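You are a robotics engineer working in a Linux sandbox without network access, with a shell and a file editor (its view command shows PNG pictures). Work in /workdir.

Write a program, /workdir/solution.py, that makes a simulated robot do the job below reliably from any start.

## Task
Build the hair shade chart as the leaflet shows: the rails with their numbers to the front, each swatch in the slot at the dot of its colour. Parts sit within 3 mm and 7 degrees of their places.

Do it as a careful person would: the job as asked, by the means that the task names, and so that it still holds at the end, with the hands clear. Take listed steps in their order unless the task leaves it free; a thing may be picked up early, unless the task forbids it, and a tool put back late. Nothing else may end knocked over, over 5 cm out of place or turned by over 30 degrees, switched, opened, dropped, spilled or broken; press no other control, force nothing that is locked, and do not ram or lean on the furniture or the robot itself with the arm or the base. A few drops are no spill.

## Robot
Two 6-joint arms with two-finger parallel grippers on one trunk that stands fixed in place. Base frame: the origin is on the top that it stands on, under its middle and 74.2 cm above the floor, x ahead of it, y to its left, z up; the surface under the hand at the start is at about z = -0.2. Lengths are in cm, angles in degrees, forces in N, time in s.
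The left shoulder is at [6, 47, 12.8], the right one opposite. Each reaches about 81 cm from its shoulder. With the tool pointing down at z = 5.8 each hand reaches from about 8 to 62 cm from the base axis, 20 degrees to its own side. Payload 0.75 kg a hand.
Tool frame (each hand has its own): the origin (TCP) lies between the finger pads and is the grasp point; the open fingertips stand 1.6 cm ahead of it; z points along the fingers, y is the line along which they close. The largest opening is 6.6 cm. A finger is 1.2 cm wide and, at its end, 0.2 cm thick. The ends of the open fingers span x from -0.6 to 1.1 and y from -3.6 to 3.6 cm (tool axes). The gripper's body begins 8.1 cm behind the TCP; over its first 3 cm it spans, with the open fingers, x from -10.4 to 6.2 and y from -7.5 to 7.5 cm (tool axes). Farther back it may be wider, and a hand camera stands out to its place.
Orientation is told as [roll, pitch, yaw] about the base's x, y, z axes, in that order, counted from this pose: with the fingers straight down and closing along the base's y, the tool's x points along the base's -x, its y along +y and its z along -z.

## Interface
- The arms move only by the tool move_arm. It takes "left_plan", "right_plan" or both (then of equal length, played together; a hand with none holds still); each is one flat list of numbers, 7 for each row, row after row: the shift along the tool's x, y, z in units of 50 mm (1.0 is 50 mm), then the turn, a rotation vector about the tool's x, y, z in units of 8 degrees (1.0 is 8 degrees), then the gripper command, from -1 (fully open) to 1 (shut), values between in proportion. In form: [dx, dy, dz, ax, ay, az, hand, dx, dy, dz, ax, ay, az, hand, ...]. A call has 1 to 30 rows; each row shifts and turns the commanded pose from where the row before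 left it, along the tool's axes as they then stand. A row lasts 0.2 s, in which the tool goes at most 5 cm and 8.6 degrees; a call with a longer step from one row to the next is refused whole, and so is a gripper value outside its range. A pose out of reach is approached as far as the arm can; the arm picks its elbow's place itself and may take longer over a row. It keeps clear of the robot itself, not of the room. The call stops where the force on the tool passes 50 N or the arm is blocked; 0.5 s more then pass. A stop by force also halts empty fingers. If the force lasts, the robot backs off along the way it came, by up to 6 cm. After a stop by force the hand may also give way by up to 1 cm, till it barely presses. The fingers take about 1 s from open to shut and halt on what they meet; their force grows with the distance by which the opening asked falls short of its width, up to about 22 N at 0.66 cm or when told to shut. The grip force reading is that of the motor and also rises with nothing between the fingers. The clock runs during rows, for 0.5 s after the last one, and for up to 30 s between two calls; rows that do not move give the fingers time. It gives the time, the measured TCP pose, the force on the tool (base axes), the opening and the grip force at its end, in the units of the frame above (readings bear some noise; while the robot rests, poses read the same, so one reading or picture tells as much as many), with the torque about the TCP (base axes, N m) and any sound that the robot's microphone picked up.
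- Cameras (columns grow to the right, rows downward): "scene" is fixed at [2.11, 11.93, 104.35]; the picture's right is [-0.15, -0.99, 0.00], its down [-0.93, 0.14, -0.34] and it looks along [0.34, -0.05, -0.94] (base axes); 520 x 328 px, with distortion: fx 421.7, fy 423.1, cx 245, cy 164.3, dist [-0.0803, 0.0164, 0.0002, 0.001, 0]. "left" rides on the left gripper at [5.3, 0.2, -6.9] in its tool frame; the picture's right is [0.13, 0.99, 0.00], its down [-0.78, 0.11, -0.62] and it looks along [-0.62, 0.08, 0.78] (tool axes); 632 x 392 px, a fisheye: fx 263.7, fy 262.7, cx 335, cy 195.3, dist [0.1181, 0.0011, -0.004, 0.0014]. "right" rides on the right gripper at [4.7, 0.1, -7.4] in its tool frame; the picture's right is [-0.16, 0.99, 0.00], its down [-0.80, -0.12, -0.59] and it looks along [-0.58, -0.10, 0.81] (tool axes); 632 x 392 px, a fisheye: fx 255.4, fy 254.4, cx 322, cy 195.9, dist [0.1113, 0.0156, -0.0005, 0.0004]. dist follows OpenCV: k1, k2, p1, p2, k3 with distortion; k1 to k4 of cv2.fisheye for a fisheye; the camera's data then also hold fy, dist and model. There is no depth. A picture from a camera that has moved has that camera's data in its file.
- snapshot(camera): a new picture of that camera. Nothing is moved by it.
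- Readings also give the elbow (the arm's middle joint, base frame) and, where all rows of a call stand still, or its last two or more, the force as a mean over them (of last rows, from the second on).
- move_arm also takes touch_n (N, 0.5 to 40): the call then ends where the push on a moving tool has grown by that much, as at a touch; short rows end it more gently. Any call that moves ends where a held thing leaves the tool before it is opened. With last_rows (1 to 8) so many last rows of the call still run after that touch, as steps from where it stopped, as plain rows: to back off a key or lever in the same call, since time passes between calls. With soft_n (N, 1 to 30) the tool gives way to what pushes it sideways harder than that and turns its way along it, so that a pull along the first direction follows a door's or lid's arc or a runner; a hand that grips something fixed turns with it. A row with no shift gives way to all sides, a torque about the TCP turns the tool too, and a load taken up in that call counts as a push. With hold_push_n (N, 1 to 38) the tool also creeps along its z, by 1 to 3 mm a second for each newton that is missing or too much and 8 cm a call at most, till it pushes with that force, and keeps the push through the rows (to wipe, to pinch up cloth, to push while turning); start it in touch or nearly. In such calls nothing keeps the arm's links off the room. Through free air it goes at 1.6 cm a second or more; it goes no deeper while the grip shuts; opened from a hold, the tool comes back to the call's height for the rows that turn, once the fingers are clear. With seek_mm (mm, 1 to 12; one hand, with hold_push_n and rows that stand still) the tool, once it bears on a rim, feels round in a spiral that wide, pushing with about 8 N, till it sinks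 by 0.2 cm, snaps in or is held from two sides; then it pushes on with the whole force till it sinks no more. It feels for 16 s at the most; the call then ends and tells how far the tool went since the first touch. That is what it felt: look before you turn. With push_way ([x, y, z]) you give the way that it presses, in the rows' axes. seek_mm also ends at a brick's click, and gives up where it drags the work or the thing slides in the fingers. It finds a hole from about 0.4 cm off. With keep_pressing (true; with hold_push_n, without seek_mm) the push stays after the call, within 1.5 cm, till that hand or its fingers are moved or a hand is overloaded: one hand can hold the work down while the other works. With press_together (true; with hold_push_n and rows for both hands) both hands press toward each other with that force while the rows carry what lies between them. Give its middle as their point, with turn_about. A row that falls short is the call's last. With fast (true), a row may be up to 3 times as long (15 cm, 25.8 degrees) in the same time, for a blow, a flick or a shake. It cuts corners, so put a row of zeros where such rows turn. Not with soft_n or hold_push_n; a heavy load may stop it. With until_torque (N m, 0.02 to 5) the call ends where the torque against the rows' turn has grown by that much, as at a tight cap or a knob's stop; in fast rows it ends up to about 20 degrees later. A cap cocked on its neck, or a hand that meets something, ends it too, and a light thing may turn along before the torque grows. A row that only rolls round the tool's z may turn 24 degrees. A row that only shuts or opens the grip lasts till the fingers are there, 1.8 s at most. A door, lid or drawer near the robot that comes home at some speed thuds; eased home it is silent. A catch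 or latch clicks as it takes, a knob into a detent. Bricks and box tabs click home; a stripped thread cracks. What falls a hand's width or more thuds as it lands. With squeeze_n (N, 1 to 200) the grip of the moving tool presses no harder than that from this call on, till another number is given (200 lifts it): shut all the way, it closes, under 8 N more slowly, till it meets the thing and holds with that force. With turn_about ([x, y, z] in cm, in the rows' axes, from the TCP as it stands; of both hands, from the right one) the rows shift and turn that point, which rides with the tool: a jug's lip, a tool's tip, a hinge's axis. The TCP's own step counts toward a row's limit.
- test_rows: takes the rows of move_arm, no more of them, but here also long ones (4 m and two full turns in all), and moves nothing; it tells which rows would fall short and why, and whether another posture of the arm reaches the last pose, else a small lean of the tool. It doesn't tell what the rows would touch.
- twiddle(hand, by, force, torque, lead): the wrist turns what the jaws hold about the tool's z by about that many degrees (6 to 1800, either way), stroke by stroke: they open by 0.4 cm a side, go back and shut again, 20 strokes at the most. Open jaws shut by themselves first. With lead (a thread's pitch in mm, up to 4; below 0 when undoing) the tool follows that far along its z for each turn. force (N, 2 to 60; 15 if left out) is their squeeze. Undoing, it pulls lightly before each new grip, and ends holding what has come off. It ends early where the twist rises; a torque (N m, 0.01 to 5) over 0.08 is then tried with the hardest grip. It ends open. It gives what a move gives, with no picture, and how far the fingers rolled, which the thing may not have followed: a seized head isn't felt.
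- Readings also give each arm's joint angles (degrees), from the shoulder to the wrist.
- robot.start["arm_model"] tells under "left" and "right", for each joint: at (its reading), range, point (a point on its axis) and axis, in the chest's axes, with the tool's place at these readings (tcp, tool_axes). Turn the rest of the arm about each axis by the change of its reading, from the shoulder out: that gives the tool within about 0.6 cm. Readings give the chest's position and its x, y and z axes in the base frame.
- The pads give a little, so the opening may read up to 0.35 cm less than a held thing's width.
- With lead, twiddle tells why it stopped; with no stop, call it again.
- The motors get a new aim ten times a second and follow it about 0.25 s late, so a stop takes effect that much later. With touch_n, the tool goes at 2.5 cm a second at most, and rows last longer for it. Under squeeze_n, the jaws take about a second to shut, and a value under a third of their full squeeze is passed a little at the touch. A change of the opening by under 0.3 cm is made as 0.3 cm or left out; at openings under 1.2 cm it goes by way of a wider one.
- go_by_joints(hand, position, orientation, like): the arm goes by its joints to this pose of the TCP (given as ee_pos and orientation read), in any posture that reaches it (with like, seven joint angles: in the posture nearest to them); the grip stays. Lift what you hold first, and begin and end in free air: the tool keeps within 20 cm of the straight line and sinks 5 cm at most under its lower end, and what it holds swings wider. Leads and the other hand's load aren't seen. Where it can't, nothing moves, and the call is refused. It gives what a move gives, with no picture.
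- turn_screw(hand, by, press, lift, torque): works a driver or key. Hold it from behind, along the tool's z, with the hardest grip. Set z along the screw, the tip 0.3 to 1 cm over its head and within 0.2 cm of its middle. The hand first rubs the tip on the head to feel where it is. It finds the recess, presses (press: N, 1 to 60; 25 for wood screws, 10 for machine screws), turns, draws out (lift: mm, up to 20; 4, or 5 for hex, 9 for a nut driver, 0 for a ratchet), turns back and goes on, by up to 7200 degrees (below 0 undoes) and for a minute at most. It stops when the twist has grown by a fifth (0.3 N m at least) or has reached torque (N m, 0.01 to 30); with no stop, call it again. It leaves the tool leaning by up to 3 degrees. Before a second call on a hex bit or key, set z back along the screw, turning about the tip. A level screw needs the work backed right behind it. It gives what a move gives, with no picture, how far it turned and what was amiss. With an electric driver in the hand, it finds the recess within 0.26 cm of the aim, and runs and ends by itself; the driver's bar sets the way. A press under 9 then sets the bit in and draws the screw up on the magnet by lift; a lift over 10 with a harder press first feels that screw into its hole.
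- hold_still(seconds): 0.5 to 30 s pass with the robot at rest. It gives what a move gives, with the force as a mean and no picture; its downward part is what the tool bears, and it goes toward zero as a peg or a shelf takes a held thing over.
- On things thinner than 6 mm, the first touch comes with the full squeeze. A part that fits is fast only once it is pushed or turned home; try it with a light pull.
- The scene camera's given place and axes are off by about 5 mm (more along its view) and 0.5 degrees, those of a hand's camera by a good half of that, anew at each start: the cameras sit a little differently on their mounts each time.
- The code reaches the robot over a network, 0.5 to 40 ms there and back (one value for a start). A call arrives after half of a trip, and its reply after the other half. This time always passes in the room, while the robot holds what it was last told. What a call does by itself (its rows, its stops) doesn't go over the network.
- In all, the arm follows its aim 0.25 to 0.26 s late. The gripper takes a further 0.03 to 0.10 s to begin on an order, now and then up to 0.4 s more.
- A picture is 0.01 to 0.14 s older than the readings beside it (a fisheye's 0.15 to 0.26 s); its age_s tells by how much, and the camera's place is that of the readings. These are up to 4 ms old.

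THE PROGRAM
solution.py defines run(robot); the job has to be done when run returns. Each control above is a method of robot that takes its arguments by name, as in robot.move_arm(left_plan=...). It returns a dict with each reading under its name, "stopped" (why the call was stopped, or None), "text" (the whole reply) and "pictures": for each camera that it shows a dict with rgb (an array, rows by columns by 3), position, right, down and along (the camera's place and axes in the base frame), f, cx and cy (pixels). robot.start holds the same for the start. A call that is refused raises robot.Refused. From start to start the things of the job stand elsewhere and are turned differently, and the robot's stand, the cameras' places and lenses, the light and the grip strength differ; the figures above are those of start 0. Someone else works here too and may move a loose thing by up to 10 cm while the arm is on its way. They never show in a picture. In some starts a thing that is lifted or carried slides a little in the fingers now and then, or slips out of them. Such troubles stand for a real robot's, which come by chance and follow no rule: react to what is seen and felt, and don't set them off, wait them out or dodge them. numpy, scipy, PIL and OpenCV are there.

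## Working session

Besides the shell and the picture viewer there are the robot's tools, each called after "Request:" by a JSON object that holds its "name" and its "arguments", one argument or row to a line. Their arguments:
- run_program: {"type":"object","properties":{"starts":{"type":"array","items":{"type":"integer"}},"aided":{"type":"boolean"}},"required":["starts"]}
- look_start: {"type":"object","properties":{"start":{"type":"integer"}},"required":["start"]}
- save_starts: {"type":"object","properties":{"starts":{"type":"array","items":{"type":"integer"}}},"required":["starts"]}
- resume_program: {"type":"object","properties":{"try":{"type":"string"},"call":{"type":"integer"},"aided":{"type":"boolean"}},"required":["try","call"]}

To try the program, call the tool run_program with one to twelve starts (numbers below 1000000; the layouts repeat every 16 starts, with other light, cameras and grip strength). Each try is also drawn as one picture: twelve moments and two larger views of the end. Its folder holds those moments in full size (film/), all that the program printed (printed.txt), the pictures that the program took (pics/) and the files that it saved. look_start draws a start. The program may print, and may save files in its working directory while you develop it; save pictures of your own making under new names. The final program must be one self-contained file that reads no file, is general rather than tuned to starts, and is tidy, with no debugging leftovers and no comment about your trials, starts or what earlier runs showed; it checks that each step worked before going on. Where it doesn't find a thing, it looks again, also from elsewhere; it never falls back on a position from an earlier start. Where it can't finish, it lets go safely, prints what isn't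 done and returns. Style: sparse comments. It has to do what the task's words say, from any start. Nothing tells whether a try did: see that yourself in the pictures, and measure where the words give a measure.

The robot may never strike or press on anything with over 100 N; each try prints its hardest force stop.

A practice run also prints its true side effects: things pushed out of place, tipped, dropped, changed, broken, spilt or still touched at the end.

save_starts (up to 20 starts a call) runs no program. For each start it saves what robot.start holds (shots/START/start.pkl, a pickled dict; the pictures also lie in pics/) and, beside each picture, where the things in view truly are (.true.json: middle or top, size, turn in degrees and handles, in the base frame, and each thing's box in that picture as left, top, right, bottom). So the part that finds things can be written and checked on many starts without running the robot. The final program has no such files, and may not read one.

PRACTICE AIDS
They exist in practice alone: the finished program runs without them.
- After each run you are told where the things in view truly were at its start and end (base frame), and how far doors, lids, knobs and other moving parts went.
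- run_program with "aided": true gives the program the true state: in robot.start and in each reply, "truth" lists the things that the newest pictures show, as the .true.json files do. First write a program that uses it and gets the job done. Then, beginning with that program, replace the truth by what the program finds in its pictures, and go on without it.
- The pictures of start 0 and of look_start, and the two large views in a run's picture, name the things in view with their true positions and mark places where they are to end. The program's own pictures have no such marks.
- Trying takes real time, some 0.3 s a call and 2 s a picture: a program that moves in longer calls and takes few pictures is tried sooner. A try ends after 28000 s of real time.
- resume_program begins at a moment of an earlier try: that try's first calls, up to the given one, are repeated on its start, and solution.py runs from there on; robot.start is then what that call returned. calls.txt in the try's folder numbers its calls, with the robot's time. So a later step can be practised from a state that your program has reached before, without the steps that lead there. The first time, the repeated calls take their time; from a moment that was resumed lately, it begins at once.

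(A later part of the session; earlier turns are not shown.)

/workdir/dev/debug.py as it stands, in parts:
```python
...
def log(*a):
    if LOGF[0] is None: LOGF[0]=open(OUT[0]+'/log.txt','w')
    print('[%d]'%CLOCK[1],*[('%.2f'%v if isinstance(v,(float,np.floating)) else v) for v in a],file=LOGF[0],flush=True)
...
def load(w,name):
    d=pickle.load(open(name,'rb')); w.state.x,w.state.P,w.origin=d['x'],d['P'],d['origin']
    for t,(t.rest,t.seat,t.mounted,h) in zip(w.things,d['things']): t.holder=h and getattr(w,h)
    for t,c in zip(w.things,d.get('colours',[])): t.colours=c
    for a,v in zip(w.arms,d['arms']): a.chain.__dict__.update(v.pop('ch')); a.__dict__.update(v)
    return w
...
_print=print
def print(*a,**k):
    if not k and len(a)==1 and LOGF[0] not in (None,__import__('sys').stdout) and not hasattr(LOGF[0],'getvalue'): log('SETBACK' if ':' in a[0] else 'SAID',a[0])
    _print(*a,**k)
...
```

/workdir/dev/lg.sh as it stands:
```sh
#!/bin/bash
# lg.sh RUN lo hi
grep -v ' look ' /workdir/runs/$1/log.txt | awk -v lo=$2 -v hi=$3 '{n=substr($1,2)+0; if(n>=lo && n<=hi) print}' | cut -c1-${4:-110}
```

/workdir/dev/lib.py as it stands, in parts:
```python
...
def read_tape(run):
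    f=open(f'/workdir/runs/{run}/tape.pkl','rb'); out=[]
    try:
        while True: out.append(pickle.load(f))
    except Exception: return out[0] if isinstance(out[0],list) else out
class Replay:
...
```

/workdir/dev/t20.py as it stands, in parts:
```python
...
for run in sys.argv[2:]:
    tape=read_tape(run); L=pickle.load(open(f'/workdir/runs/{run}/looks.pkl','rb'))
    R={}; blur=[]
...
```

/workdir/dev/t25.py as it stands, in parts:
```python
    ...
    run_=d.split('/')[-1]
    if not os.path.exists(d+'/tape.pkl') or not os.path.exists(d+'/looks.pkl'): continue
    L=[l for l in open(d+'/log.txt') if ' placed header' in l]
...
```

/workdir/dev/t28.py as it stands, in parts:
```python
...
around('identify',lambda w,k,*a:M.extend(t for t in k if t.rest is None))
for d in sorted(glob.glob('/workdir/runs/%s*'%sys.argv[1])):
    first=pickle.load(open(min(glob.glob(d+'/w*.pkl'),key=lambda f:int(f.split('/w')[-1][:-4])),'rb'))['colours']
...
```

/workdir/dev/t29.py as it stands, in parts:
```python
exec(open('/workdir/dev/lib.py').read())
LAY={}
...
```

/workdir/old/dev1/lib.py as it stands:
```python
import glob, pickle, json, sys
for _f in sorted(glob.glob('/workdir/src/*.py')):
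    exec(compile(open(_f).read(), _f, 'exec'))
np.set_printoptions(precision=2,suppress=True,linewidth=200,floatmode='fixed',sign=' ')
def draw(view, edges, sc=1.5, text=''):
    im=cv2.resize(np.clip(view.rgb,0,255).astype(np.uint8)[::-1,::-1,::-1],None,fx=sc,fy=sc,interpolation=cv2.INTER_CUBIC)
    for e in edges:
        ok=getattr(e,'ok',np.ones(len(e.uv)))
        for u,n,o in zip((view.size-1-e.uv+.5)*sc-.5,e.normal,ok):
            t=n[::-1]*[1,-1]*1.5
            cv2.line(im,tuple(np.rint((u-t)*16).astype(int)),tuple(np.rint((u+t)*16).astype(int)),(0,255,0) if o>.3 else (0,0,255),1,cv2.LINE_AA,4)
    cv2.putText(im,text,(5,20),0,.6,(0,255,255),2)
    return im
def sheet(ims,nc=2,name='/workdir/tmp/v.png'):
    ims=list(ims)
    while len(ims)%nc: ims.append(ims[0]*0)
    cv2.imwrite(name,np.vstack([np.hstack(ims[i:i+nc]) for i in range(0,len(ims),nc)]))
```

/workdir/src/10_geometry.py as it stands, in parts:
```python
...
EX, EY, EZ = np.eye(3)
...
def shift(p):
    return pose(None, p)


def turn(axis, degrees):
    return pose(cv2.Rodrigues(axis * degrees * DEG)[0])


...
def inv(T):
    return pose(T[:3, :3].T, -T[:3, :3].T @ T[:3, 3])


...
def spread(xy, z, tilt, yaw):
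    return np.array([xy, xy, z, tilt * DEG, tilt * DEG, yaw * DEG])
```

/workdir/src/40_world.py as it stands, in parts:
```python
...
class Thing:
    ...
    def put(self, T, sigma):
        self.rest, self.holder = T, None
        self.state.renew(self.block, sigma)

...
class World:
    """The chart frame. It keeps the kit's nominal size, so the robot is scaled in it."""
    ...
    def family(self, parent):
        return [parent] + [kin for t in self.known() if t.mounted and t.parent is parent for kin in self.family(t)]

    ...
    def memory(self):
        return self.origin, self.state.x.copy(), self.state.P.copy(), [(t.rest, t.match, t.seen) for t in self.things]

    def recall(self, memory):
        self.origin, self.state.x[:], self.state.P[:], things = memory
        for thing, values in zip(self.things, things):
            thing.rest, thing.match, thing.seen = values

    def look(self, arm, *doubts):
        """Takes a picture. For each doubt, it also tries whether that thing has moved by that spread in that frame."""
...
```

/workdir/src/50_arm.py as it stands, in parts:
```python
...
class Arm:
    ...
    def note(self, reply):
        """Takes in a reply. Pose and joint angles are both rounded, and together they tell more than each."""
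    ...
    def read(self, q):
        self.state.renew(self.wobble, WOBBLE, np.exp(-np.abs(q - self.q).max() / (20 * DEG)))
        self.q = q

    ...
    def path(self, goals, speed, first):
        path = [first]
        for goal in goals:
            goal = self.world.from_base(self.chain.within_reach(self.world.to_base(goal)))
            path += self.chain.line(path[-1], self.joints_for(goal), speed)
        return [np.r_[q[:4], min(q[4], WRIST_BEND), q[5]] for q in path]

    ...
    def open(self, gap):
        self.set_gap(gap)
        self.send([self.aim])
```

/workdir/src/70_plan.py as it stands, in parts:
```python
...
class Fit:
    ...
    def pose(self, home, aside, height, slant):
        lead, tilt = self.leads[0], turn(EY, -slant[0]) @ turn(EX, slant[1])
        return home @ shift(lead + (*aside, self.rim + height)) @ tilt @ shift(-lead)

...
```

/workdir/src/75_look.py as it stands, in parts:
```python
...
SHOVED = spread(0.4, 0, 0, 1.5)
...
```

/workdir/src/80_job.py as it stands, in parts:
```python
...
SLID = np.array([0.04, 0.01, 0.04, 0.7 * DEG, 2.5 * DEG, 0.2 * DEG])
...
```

```bash
cd /workdir && ls -d runs/034* runs/032*; cp -r src old/src_034; bash dev/lg.sh 034_start12 50 88 150 | grep -v ' go \| air '; bash dev/lg.sh 034_start9 83 93 120
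```

```text
runs/032_start0
runs/032_start1
runs/032_start2
runs/032_start4
runs/032_start5
runs/032_start6
runs/032_start7
runs/032_start8
runs/032_start9
runs/034_start12
runs/034_start14
runs/034_start15
runs/034_start4
runs/034_start7
runs/034_start8
runs/034_start9
[53]   push [ 0.20  0.23 -0.96] [ 0.19  0.17  0.59] [-1.0, 2.5, 1.9] [0.31, 0.12, -0.04]
[55] watch 0.41 0.89 [ 0.01 -0.09 -0.05  2.98  0.03 -0.74]
[56]   push [ 0.24  0.06 -0.91] [ 0.18  0.01  0.49] [1.2, -0.7, 0.1] [0.14, 0.18, -0.15]
[58] watch 0.41 0.90 [ 0.01 -0.08 -0.08  6.98  0.32 -1.15]
[60]   push [ 0.09  0.02 -0.97] [ 0.12 -0.03  0.51] [3.3, -3.6, -2.0] [0.01, 0.0, -0.27]
[62] watch 0.41 0.76 [ 0.01 -0.07 -0.07  5.77 -0.04 -1.39]
[64]   push [ 0.12  0.18 -1.26] [ 0.09  0.18 -1.28] [2.2, -1.3, 2.0] [0.04, -0.09, -0.2]
[66] watch 0.41 0.91 [ 0.01 -0.10  0.05  6.19 -0.13 -1.53]
[66] IN
[70] placed header HOME 0.69 [ 0.17  0.07 -0.03 -0.53 -2.84 -0.56] alt 0.63 [-1.20 -0.24 -0.06] st [ 0.11 -0.29 -0.17]
[78] placed header HOME 0.59 [ 0.10 -0.11  0.03 -0.45 -4.04 -0.99] alt 0.65 [-0.65  0.31 -0.13] st [ 0.13 -0.28 -0.15]
[86] placed header AWAY 0.65 [ 0.11 -0.12  0.03 -0.47 -4.55 -0.98] alt 0.76 [ 0.11 -0.12  0.03] st [ 0.13 -0.28 -0.15]
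[86] ===== header sign left c3.4 [0.0, 0.0, 8.7] w0.5 sp2.0 lean 64 cam 1 roll 0 
[83] placed natural HOME 0.91 [ 0.06  0.05  0.01 -0.04  0.05 -0.04] alt 0.00 [ 0.00  0.00  0.00] st [-0.00  0.03 -0.07]
[83] ===== warm rail left c1.5 [-1.1, -0.2, 1.1] w1.7 sp0.8 lean 20 cam 1 roll 0 
[88]   go [ 0.07  0.11 -0.01] [1.3, -0.7, 2.0]
[89]   go [-0.05  0.13  0.11] [0.1, 0.5, 3.1]
[92]   go [ 0.09 -0.13 -0.23] [-1.1, 0.8, -2.2]
[92] SETBACK warm rail: the hand is blocked
[92] ===== warm rail left c2.5 [-1.1, -0.2, 1.1] w1.7 sp0.8 lean 20 cam 1 roll 0 
```

```bash
cd /workdir && for d in runs/0{19,24,27,29,31,33}_start*; do a=$(grep "placed header" $d/log.txt | tail -1 | sed 's/.*HOME \(....\) \[\(.*\)\] alt.*/\1 \2/' | awk '{print $2,$6}'); b=$(grep "final header" $d/log.txt | tail -1 | sed 's/.*\(HOME\|AWAY\) \(....\) \[\(.*\)\] alt.*/\2 \3/' | awk '{printf "%s %s mid %.2f",$2,$6,$2+$6*0.0935}'); echo "${d#runs/} $a -> $b"; done | cut -c1-70 | paste - - | column -t -s$'\t'; ls runs/031_start162 | grep -v '^[vw][0-9]'
```

```text
calls.txt
film
film.png
go.pkl
log.txt
looks.pkl
pics
printed.txt
solution.py
tape.pklbash: column: command not found
```

```bash
cd /workdir && cat > dev/t31.py <<'E'
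exec(open('/workdir/dev/lib.py').read())
import re
for pre in sys.argv[1:]:
  for d in sorted(glob.glob('/workdir/runs/%s*'%pre)):
    L=open(d+'/log.txt').read()
    def g(k):
        m=re.findall(k+r' header \w+ (\S+) \[(.*?)\]',L)
        if not m: return '-'
        v=[float(x) for x in m[-1][1].split()]; return '%5.1f %5.2f'%(v[4],v[0]+v[4]*.0935)
    # truth: sign against the line of the rails, whenever all three are mounted
    last={};off=[]
    for i,(n,k,r) in enumerate(read_tape(d.split('/')[-1])):
        t={x['name']:x for x in r.get('truth') or [] if 'name' in x}
        if 'header sign' in t and 'cool shade rail' in t:
            s,c=t['header sign'],t['cool shade rail']; v=np.subtract(s['middle'],c['middle'])
            if np.hypot(*v[:2])<4.2 and 3.5<v[2]<4.6: off.append((i,np.hypot(*v[:2])))
    sc=list(pickle.load(open(d+'/looks.pkl','rb')).values())[-1]['scale']
    _print(d.split('/')[-1],g('placed'),'->',g('final'),'truth',*['%d:%.2f'%(i,o*sc-3.58) for i,o in (off[2:3]+off[len(off)//2:][:1]+off[-1:])])
E
python3 - <<'E'
import pickle
f=open('/workdir/runs/031_start162/tape.pkl','rb'); print(str(pickle.load(f)[2]['truth'])[:400])
E
python3 dev/t31.py 024 027 029 031 033
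```

```text
[{'name': 'header sign', 'centre': [44.4, 34.1, 5.3], 'size': [19.8, 0.5, 10.7], 'yaw': -83.0, 'tilt': 0, 'foot_top_z': [0.0, 10.7]}, {'name': 'natural shade rail', 'centre': [30.5, 30.5, 0.9], 'size': [25.1, 3.8, 1.8], 'yaw': 96.0, 'tilt': 0, 'foot_top_z': [0.0, 1.7]}, {'name': 'hair swatch', 'centre': [41.0, -33.5, 3.5], 'size': [2.5, 1.3, 7.0], 'yaw': 97.0, 'tilt': 0, 'foot_top_z': [0.0, 7.0]},Traceback (most recent call last):
  File "/workdir/dev/t31.py", line 15, in <module>
    s,c=t['header sign'],t['cool shade rail']; v=np.subtract(s['middle'],c['middle'])
                                                             ~^^^^^^^^^^
KeyError: 'middle'
```

```bash
cd /workdir && sed -i "s/'middle'/'centre'/g; s/off.append((i,np.hypot(\*v\[:2\])))/off.append((i,np.hypot(*v[:2]),s['tilt']))/; s/'%d:%.2f'%(i,o\*sc-3.58) for i,o in/'%.2f,%d'%(o*sc-3.58,tl) for i,o,tl in/" dev/t31.py; python3 dev/t31.py 024 027 029 031 033
```

```text
024_start140  -0.2  0.10 ->  -0.5 -0.03 truth 0.02,0 0.02,0 0.02,0
024_start141  -0.2  0.09 ->  -0.5  0.06 truth 0.01,0 -0.01,0 -0.01,0
024_start142   3.2  0.29 ->   3.4  0.29 truth 0.22,3 0.32,3 0.31,3
024_start143  -1.9  0.22 ->  -0.5  0.01 truth 0.09,0 0.09,0 0.09,0
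024_start144   2.3  0.28 ->   2.9  0.31 truth 0.27,3 0.27,3 0.27,3
024_start145   0.5 -0.00 ->  -0.2  0.02 truth 0.03,0 0.03,0 0.03,0
024_start146  -0.3  0.07 ->   0.1  0.02 truth -0.01,0 0.10,0 0.10,0
024_start147   2.1  0.27 ->   3.3  0.31 truth 0.32,3 0.30,3 0.30,3
027_start148   0.3 -0.31 ->  -0.2 -0.02 truth -0.20,2 -0.10,2 0.13,0
027_start149  -0.6  0.05 ->  -0.4  0.02 truth 0.06,0 0.06,0 0.06,0
027_start150  -0.2  0.07 ->  -0.3  0.04 truth 0.00,0 0.00,0 0.10,0
027_start151   1.1 -0.04 ->   1.7  0.21 truth 0.07,0 0.08,0 0.19,2
027_start152   0.5  0.01 ->   0.1 -0.02 truth -0.01,0 -0.01,0 -0.01,0
027_start153   0.0 -0.01 ->  -0.4  0.03 truth 0.03,0 0.01,0 0.01,0
027_start154  -1.5 -0.17 ->  -0.6  0.09 truth -0.22,2 -0.12,2 0.10,0
027_start155  -0.5 -0.14 ->  -0.3  0.04 truth -0.15,2 0.16,0 0.05,0
029_start160  -0.0  0.08 ->  -0.2  0.06 truth 0.05,0 0.15,0 0.15,0
029_start161  -2.2  0.27 ->   0.1  0.02 truth 0.03,0 0.03,0 0.03,0
029_start162   0.6  0.02 ->  -0.5 -0.01 truth 0.10,0 -0.00,0 -0.00,0
029_start163   0.9 -0.35 ->  -0.3  0.02 truth -0.10,2 -0.12,2 0.00,0
029_start164 - -> - truth
029_start165  -0.3  0.09 ->  -0.5  0.09 truth -0.03,0 0.07,0 -0.02,0
031_start160  -0.0  0.07 ->  -0.5  0.02 truth -0.04,0 -0.03,0 -0.04,0
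031_start161  -1.2  0.13 ->  -0.3  0.02 truth 0.03,0 0.04,0 -0.06,0
031_start162   0.2  0.04 ->   3.2  0.30 truth 0.08,0 0.08,0 0.30,3
031_start163  -0.1  0.06 ->  -0.5  0.00 truth 0.00,0 -0.10,0 -0.02,0
031_start164  -0.2  0.11 ->   0.1  0.02 truth 0.02,0 -0.08,0 0.02,0
031_start165  -0.2  0.06 ->  -0.1  0.09 truth 0.07,0 0.06,0 0.06,0
033_start166   0.3  0.07 ->   0.4 -0.14 truth
033_start167   0.6  0.03 ->  -0.5  0.01 truth
033_start168  -2.6 -0.09 ->  -2.1 -0.15 truth
033_start169  -0.8  0.03 ->  -0.8 -0.00 truth
033_start170   0.5 -0.03 ->   3.0  0.28 truth
033_start171   0.6  0.01 ->   3.1  0.23 truth
033_start172  -0.1  0.11 ->  -0.2 -0.04 truth
033_start173  -0.2  0.08 ->   3.7  0.24 truth
```

```bash
cd /workdir && cat > dev/t32.py <<'E'
exec(open('/workdir/dev/lib.py').read())
import re
for pre in sys.argv[1:]:
  for d in sorted(glob.glob('/workdir/runs/%s*'%pre)):
    L=open(d+'/log.txt').read()
    steps=[(int(a),b) for a,b in re.findall(r'\[(\d+)\] ===== (.*)',L)]
    first=[n for n,b in steps if 'rail' in b][:1] or [999]
    last=None
    for i,(n,k,r) in enumerate(read_tape(d.split('/')[-1])):
        t=[x for x in r.get('truth') or [] if x.get('name')=='header sign']
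        if not t: continue
        if t[0]['tilt']>3 and i>60 and t[0]['centre'][2]>9.5 and i>=first[0]: _print('BIG',d,i,t[0]['tilt'])
        if last is not None and i>first[0] and t[0]['tilt']!=last[1]['tilt'] and max(t[0]['tilt'],last[1]['tilt'])>1:
            st=[s for s in steps if s[0]<i][-1]
            _print(d.split('/')[-1],last[0],i,last[1]['tilt'],'>',t[0]['tilt'],'%.1f'%(t[0]['centre'][0]-last[1]['centre'][0]),'+%d'%(i-st[0]),re.sub(r'\[.*, |\] w...| swatch','',st[1])[:60])
        last=i,t[0]
E
python3 dev/t32.py 019 024 027 029 031 | head -50
```

```text
024_start147 146 147 2 > 3 0.0 +14 cool rail left c1.3 0.9 sp0.8 lean 6 cam 1 roll 6 
024_start147 170 171 3 > 2 0.0 +17 purple right c1.8 2.1 sp0.6 lean 18 cam 1 roll 9 
024_start147 171 172 2 > 3 0.0 +18 purple right c1.8 2.1 sp0.6 lean 18 cam 1 roll 9 
027_start148 352 353 2 > 1 0.0 +7 black right c-0.7 2.1 sp1.0 lean 10 cam 1 roll 0 
027_start151 390 391 0 > 2 0.1 +8 gold right c-0.9 2.1 sp1.0 lean 10 cam 1 roll 0 
027_start154 394 395 2 > 1 0.1 +17 cream right c-0.3 2.1 sp1.0 lean 10 cam 1 roll 3 
027_start155 181 182 2 > 1 0.0 +11 purple right c4.6 2.1 sp1.0 lean 10 cam 1 roll 0 spot [-11.5
029_start163 496 497 2 > 0 0.1 +16 cream right c-0.2 2.1 sp1.0 lean 25 cam 1 roll 0 
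031_start162 567 568 0 > 3 0.3 +28 pink right c-0.5 2.1 sp1.0 lean 10 cam 1 roll 0 
```

```bash
cd /workdir && cat > tmp/t.py <<'E'
exec(open('/workdir/dev/lib.py').read())
import re,collections
for d in sorted(glob.glob('/workdir/runs/0*')):
    if not os.path.exists(d+'/log.txt') or not os.path.exists(d+'/tape.pkl'): continue
    L=open(d+'/log.txt').read()
    P=re.findall(r'\[(\d+)\] placed header \w+ \S+ \[(.*?)\]',L)
    if len(P)<2 and not (P and abs(float(P[0][1].split()[4]))>1.5): continue
    T=read_tape(d.split('/')[-1]); out=[]
    for n,v in P:
        v=[float(x) for x in v.split()]
        if int(n)>=len(T): continue
        t=[x for k in (int(n),int(n)-1) for x in T[k][2].get('truth') or [] if x.get('name')=='header sign']
        if t: out.append('%.2f/%.1f=%d x%.1f'%(v[0],v[4],t[0]['tilt'],t[0]['centre'][0]))
    if out: _print(d.split('/')[-1],' | '.join(out))
E
python3 tmp/t.py; cat shots/0/pics/000_scene.true.json | python3 -c "
import json,sys; d=json.load(sys.stdin); d=d if isinstance(d,list) else d.get('things',d)
print(set(k for x in d for k in x), set(x.get('name') for x in d))"
```

```text
017_start10 0.01/3.6=3 x40.0
017_start11 0.19/-3.5=3 x41.9 | -0.10/3.8=3 x42.4
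017_start4 -0.28/-1.5=3 x39.8 | -0.09/3.7=3 x40.3
018_start100 0.16/-2.8=3 x39.9
018_start101 -0.01/3.4=3 x43.7
018_start102 -0.02/2.9=2 x42.5
018_start107 0.14/-3.5=3 x41.9
018_start108 -0.37/2.3=0 x40.6
018_start109 -0.84/2.0=3 x43.5
019_start107 0.08/-3.1=3 x41.9
021_start120 -0.01/-2.9=3 x40.5
021_start121 0.07/-3.4=3 x38.0
022_start126 0.22/-4.1=3 x44.8
022_start127 0.09/1.8=2 x40.7
024_start142 -0.01/3.2=3 x45.3
024_start143 0.40/-1.9=0 x40.6
024_start144 0.06/2.3=3 x43.4
024_start146 1.19/-3.6=3 x44.6 | 0.10/-0.3=0 x44.4
024_start147 0.07/2.1=2 x39.5
025_start142 -0.10/-1.5=2 x44.9 | -0.04/3.5=3 x45.4 | -0.01/2.2=2 x45.3 | 0.01/0.1=0 x45.1 | 0.00/0.2=0 x45.1
025_start144 -0.12/-0.9=2 x43.0 | 0.41/-1.9=0 x43.2 | -0.11/4.0=3 x43.4 | 0.26/-1.1=0 x43.2 | 0.06/-1.9=2 x43.0
025_start146 0.16/-0.5=0 x44.4 | -0.14/1.0=0 x44.4 | -0.00/0.2=0 x44.4 | 0.06/-0.1=0 x44.3 | 0.04/-1.8=2 x44.2
025_start147 0.64/-5.2=2 x39.0 | 0.02/-2.1=2 x39.0 | -0.38/-0.7=3 x38.9 | -0.02/0.5=0 x39.2 | 0.07/3.2=3 x39.4
026_start142 0.05/-2.5=3 x44.9 | -0.02/-1.7=2 x44.9 | -0.00/0.1=0 x45.1 | -0.03/3.5=3 x45.3 | -0.44/-0.5=3 x44.8 | 0.06/-0.0=0 x45.1 | 0.03/-3.0=3 x44.8 | -0.00/3.1=3 x45.3 | 0.05/0.1=0 x45.1 | -0.01/-1.3=2 x44.9 | 0.01/-1.3=2 x44.9 | 0.09/3.0=3 x45.3 | 0.07/3.0=3 x45.3
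026_start144 0.27/-3.0=2 x43.0 | 0.33/-1.6=0 x43.2 | 0.51/-2.4=0 x43.1 | 0.27/-1.6=0 x43.1 | 0.50/-2.4=0 x43.2 | 0.24/-1.3=0 x43.1 | 0.12/-0.2=0 x43.2 | -0.01/2.4=2 x43.3 | 0.43/-2.2=0 x43.2 | 0.30/-1.7=0 x43.1 | -0.33/-1.4=3 x42.9 | 0.53/-2.7=0 x43.2 | 0.12/-0.2=0 x43.2
026_start147 0.04/2.8=3 x39.4 | 0.66/-3.3=0 x39.1 | 0.10/0.1=0 x39.2 | 0.07/-0.0=0 x39.1 | -0.35/-0.9=3 x38.9 | -0.01/-2.6=3 x38.9 | 0.12/-0.0=0 x39.2 | 0.44/-1.9=0 x39.1 | 0.61/-2.7=0 x39.2 | 0.23/-3.2=2 x39.0 | 0.07/-3.0=3 x38.9 | 0.08/1.9=2 x39.3 | 0.15/-2.1=2 x39.0
027_start149 0.02/3.4=3 x43.7 | 0.10/-0.6=0 x43.4
027_start155 0.10/3.2=3 x42.4 | -0.09/-0.5=2 x42.0
028_start156 0.44/-2.0=0 x40.6
028_start159 -0.01/3.4=3 x40.8 | 0.02/-2.1=2 x40.3 | 0.26/-1.1=0 x40.5
029_start161 0.08/-2.4=2 x42.6 | 0.48/-2.2=0 x42.8
029_start163 0.00/3.5=3 x39.4 | -0.43/0.9=2 x39.0
029_start165 0.08/-3.2=3 x43.1 | 0.12/-0.3=0 x43.4
031_start160 0.04/3.2=3 x43.4 | 0.07/-0.0=0 x43.1
032_start2 0.10/-2.2=2 x44.2
034_start12 0.17/-2.8=3 x40.6 | 0.10/-4.0=3 x40.6 | 0.11/-4.5=3 x40.5 | 0.03/0.9=0 x40.8
034_start15 0.10/3.3=3 x40.9 | 0.14/2.5=2 x40.9 | 0.22/-3.0=2 x40.5
{'size', 'foot_top_z', 'centre', 'name', 'tilt', 'box', 'yaw'} {'header sign', 'natural shade rail', 'hair swatch', 'cool shade rail', 'warm shade rail'}
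```

View /workdir/runs/033_start170/film.png

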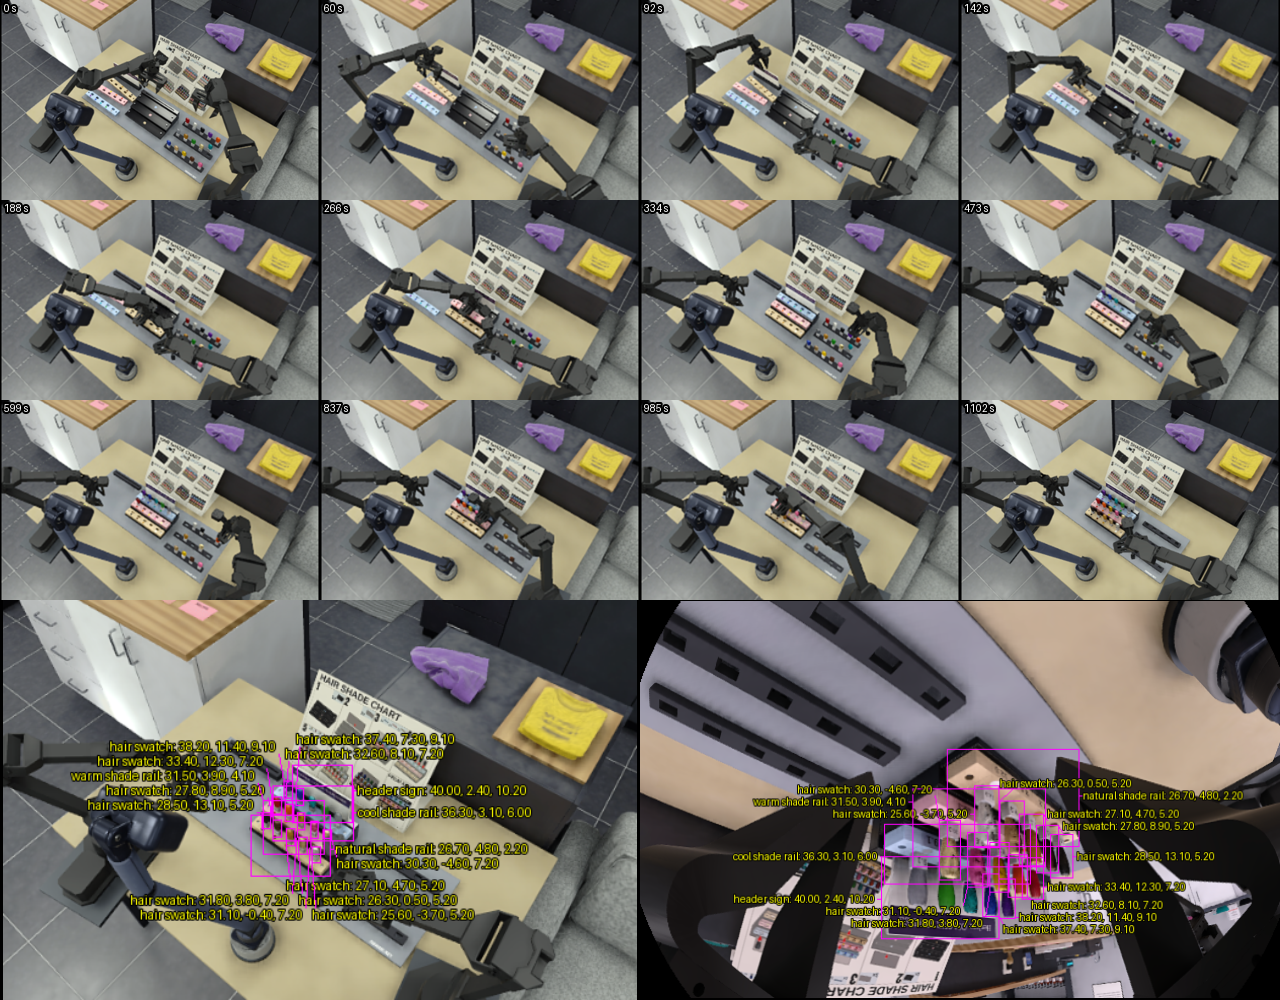

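```bash
cd /workdir && cat > tmp/t.py <<'E'
import re,glob,numpy as np
for d in sorted(glob.glob('/workdir/runs/0*')):
    try: L=open(d+'/log.txt').read()
    except OSError: continue
    for m in re.finditer(r'\[(\d+)\] SETBACK (.*?): the (.*?) is not where it was\n.*?SEARCH (.*?) \[(.*?)\].*?FOUND (.*?)\n',L,re.S):
        if '\n' in m[2]: 
            m2=m[2].split('\n')[-1]
        else: m2='[%s] '%m[1]+m[2]
        a=np.array(m[5].split(),float); b=np.array(m[6].strip('[]').split()[:2],float) if 'False' not in m[6] else None
        print(d.split('/')[-1],m2.replace('SETBACK ','')[:14],'|',m[3][:7],'NF' if b is None else (b-a).round(1).tolist(),end=' ;; ')
E
python3 tmp/t.py | sed 's/_start/:/g'; grep -c . /dev/null; grep -v ' go \| air ' runs/034_start15/log.txt | awk '{n=substr($1,2)+0; if(n>=31 && n<=50) print}' | cut -c1-100
```

```text
017:11 [231] teal swa | white s [-0.0, -0.3] ;; 017:4 [261] grey swa | gold sw [-0.3, -0.0] ;; 018:103 [73] natural r | natural [-3.4, -0.1] ;; 018:105 [257] green sw | pink sw [0.1, 0.2] ;; 018:106 [259] purple s | purple  [0.0, -0.1] ;; 018:106 [279] purple s | purple  [-0.0, -0.0] ;; 018:106 [299] purple s | purple  [-0.0, 0.0] ;; 018:106 [319] purple s | purple  [0.0, 0.0] ;; 018:108 [174] purple s | black s [0.3, -0.0] ;; 018:111 [38] header si | warm ra [0.3, -0.0] ;; 021:121 [236] REPLY mo | force o [-0.1, 0.1] ;; 021:121 [262] cool rai | cool ra [-0.0, 0.0] ;; 021:121 [277] cool rai | cool ra [-0.0, 0.0] ;; 021:121 [292] cool rai | cool ra [-0.0, 0.0] ;; 021:122 [217] cool rai | cool ra [-0.0, -0.0] ;; 021:122 [232] cool rai | cool ra [0.0, 0.0] ;; 021:122 [247] cool rai | cool ra [-0.0, 0.0] ;; 021:122 [262] cool rai | cool ra [0.0, 0.0] ;; 021:122 [277] cool rai | cool ra [0.0, -0.0] ;; 021:122 [292] cool rai | cool ra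 [0.0, -0.0] ;; 021:123 [145] warm rai | warm ra [-0.0, 0.0] ;; 021:123 [161] warm rai | warm ra [-0.0, 0.0] ;; 021:123 [177] warm rai | warm ra [-0.0, 0.0] ;; 021:123 [193] warm rai | warm ra [-0.0, 0.0] ;; 021:123 [209] warm rai | warm ra [-0.0, 0.0] ;; 021:123 [228] warm rai | force o [-0.0, 0.0] ;; 022:124 [102] REPLY mo | held th [7.4, 1.8] ;; 022:125 [252] warm rai | hand is NF ;; 022:126 [173] warm rai | cool ra [2.1, -2.3] ;; 022:127 [180] warm rai | warm ra [8.7, 0.4] ;; 028:156 [474] pink swa | hand is [-12.8, 4.6] ;; 028:156 [606] brown sw | pink sw [14.9, 55.6] ;; 028:156 [675] brown sw | brown s [1.5, 0.1] ;; 028:156 [693] brown sw | hand is [-1.2, 0.9] ;; 028:157 [213] purple s | purple  [-0.1, -13.4] ;; 028:157 [228] purple s | purple  [0.1, -0.4] ;; 028:157 [245] purple s | purple  [0.0, 1.8] ;; 028:157 [260] purple s | purple  [-0.0, -10.1] ;; 028:157 [277] purple s | purple  [0.0, 0.5] ;; 028:157 [293] purple s | purple  [0.0, -0.4] ;; 028:157 [309] purple s | purple  [-0.0, 1.3] ;; 028:158 [76] natural r | held th [1.7, 5.7] ;; 028:158 [646] pink swa | fingers [0.1, -0.0] ;; 028:158 [743] cream sw | fingers [0.0, -0.0] ;; 028:158 [828] cream sw | cream s [-0.0, -5.4] ;; 028:159 [193] purple s | green s [5.7, 37.8] ;; 028:159 [369] green sw | fingers [-2.6, 4.5] ;; 028:159 [451] red swat | cream s [0.0, -0.0] ;; 028:159 [466] red swat | cream s [0.0, 0.0] ;; 029:160 [567] yellow s | yellow  [-0.8, 0.1] ;; 029:161 [102] warm rai | warm ra [7.1, -1.0] ;; 029:163 [554] REPLY mo | arm wou [-0.0, -0.4] ;; 029:164 [46] header si | held th NF ;; 029:165 [38] header si | header  [-0.1, 0.0] ;; 029:165 [53] header si | header  [0.0, 0.0] ;; 029:165 [68] header si | header  [0.0, 0.0] ;; 029:165 [83] header si | header  [0.0, -0.0] ;; 029:165 [98] header si | header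  [0.0, -0.1] ;; 029:165 [113] header s | header  [-0.0, -0.1] ;; 029:165 [128] header s | header  [0.0, 0.0] ;; 031:160 [79] natural r | natural [-2.6, 3.6] ;; 031:162 [451] REPLY mo | arm wou [-3.5, -2.3] ;; 034:15 [38] header si | header  [0.0, -0.1] ;; 034:7 [72] natural r | natural [-3.3, 0.2] ;; 0
[31] ===== header sign left c3.4 [0.0, 0.0, 8.7] w0.5 sp2.0 lean 64 cam 1 roll 0 
[36] look left stand 0.65 header 0.00/15
[38] SETBACK header sign: the header sign is not where it was
[38] SEARCH header sign [ 12.32  29.17]
[42] look left stand 0.88
[44] look left stand 0.90
[46] look left stand 0.96
[48] look left stand 0.92
[50] look left stand 0.94
[50] FOUND [12.33 29.05 -0.06 -0.17 -0.05 -0.02]
[50] ===== header sign left c3.4 [0.0, 0.0, 8.7] w0.5 sp2.0 lean 64 cam 1 roll 0 
```

```bash
cd /workdir && export OMP_NUM_THREADS=1; cat > dev/t33.py <<'E'
# chart support in watch views; recovery from a displaced stand
exec(open('/workdir/dev/lib.py').read())
import re
LOGF[0]=io.StringIO(); World.look=_look; rng=np.random.default_rng(0)
def sup(w,v):
    E=[v.edges[t] for t in w.family(w.stand) if t in v.edges]
    return (sum(e.found for e in E)+12)/(sum(e.expected for e in E)+15)
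SIG=spread(*eval(os.environ.get('SIG','3,0,0,7')))
for run in sys.argv[1:]:
    L=open(f'/workdir/runs/{run}/log.txt').read(); rep=Replay(run); LK=pickle.load(open(f'/workdir/runs/{run}/looks.pkl','rb'))
    cks=[int(a) for a in re.findall(r'\[(\d+)\] =====',L)]; out=[]
    for ck in cks[:4]+cks[5::5]:
        ns=[int(a) for a in re.findall(r'\[(\d+)\] watch',L) if int(a)>ck]
        n=ns[1]; w=load(World(rep),f'/workdir/runs/{run}/w{ck}.pkl'); a=getattr(w,LK[n]['arm'])
        for nme,k,r in rep.tape[ck+1:n]:
            for b in w.arms:
                if b.name+'_plan' in k: b.note(r)
        for t in w.things:
            T,h,*_=LK[n]['things'][t.name]
            if h: t.put(inv(LK[n]['hands'][h][0])@T,SLID); t.holder=a; held=t
        m=w.memory(); rep.i=n-1; v=w.look(a,(held.parent,SHOVED,w.stand.pose())); s0=sup(w,v); true=w.stand.pose(); w.recall(m)
        r,ph=rng.uniform(2,8),rng.uniform(0,6.3); D=shift((r*np.cos(ph),r*np.sin(ph),0))@turn(EZ,rng.uniform(-15,15))
        for t in w.family(w.stand): t.rest=D@t.rest
        rep.i=n-1; a.moved=True; v=w.look(a,(held.parent,SHOVED,w.stand.pose())); s1=sup(w,v)
        for k in range(3):
            rep.i=n-1; v=w.look(a,(held.parent,SIG,w.stand.pose()))
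            if sup(w,v)>.6: break
        out.append('%.2f %.2f %.2f(%d) e%.1f'%(s0,s1,sup(w,v),k,np.linalg.norm((w.stand.pose()-true)[:2,3])))
    _print(run[4:],' | '.join(out).replace('0.','.'),flush=True)
E
(python3 dev/t33.py 033_start16{6,7,8,9} > tmp/a.txt 2>&1 & python3 dev/t33.py 033_start17{0,1,2,3} > tmp/b.txt 2>&1; wait); cat tmp/a.txt tmp/b.txt
```

```text
start166 .94 .14 .95(0) e.1 | .78 .24 .70(0) e.1 | .85 .09 .08(2) e5.6 | .92 .10 .10(2) e7.6 | .88 .12 .87(0) e.0 | .83 .12 .83(0) e.0 | .77 .11 .11(2) e3.8
start167 .79 .13 .87(0) e.1 | .76 .17 .17(2) e5.7 | .86 .08 .08(2) e7.9 | .88 .07 .91(0) e4.4 | .91 .12 .91(0) e.0 | .84 .11 .11(2) e4.9 | .75 .11 .74(0) e.0
start168 .83 .18 .83(0) e.0 | .80 .54 .53(2) e7.3 | .87 .14 .14(2) e2.5 | .93 .13 .87(1) e.1 | .90 .11 .89(0) e4.4 | .85 .12 .12(2) e6.8 | .74 .10 .10(2) e4.4 | .74 .13 .13(2) e5.5
start169 .92 .09 .88(2) e.1 | .66 .21 .66(0) e.0 | .84 .27 .30(2) e4.6 | .91 .07 .07(2) e4.6 | .91 .07 .88(0) e.1 | .86 .09 .80(0) e.0 | .80 .66 .67(0) e4.4
start170 .85 .13 .80(0) e.0 | .78 .33 .74(0) e.0 | .87 .09 .09(2) e5.6 | .93 .10 .10(2) e7.6 | .83 .11 .11(2) e7.1 | .84 .12 .84(0) e.0 | .79 .14 .14(2) e3.8
start171 .69 .15 .70(1) e.0 | .72 .14 .14(2) e5.7 | .85 .06 .07(2) e7.9 | .91 .06 .86(0) e4.3 | .92 .10 .92(0) e.1 | .82 .15 .17(2) e4.9 | .72 .14 .69(0) e.1
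start172 .85 .12 .85(0) e.1 | .68 .35 .35(2) e7.4 | .84 .10 .10(2) e2.5 | .92 .10 .10(2) e3.4 | .93 .12 .82(0) e4.4 | .83 .15 .55(2) e8.8 | .78 .18 .63(0) e4.5
start173 .89 .16 .89(0) e.1 | .73 .23 .71(0) e.0 | .81 .09 .09(2) e2.6 | .92 .18 .92(0) e.0 | .89 .10 .67(0) e4.4 | .83 .09 .81(0) e.1 | .91 .15 .86(0) e.1 | .79 .66 .67(0) e4.4
```

```bash
cd /workdir && ls && ls src dev old | head -120 && python3 dev/lint.py && wc -l src/*.py
```

```text
dev
old
pics
runs
shots
solution.py
src
start0
tmp
w0.pkl
dev:
ba.py
ba_par.py
crop.py
debug.py
ed.py
hist.py
lg.sh
lib.py
lint.py
mem.py
mk.sh
retrack.py
smoke.py
sum.py
t1.py
t10.py
t11.py
t12.py
t13.py
t14.py
t15.py
t16.py
t17.py
t18.py
t19.py
t2.py
t20.py
t21.py
t22.py
t23.py
t24.py
t25.py
t26.py
t27.py
t28.py
t29.py
t3.py
t30.py
t30.sh
t31.py
t32.py
t33.py
t4.py
t5.py
t6.py
t7.py
t8.py
t9.py
tr.py
v.py
x1.py
x10.py
x2.py
x3.py
x4.py
x5.py
x6.py
x7.py
x8.py
x9.py

old:
dev1
src1
src_014
src_016
src_017
src_018
src_019
src_024
src_026
src_027
src_028
src_030
src_031
src_034

src:
10_geometry.py
20_shapes.py
30_vision.py
40_world.py
50_arm.py
60_find.py
70_plan.py
75_look.py
80_job.py
unused def __lt__
unused global set()
unused attr set()
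   94 src/10_geometry.py
  189 src/20_shapes.py
  185 src/30_vision.py
  217 src/40_world.py
  197 src/50_arm.py
  297 src/60_find.py
  224 src/70_plan.py
   92 src/75_look.py
  276 src/80_job.py
 1771 total
```

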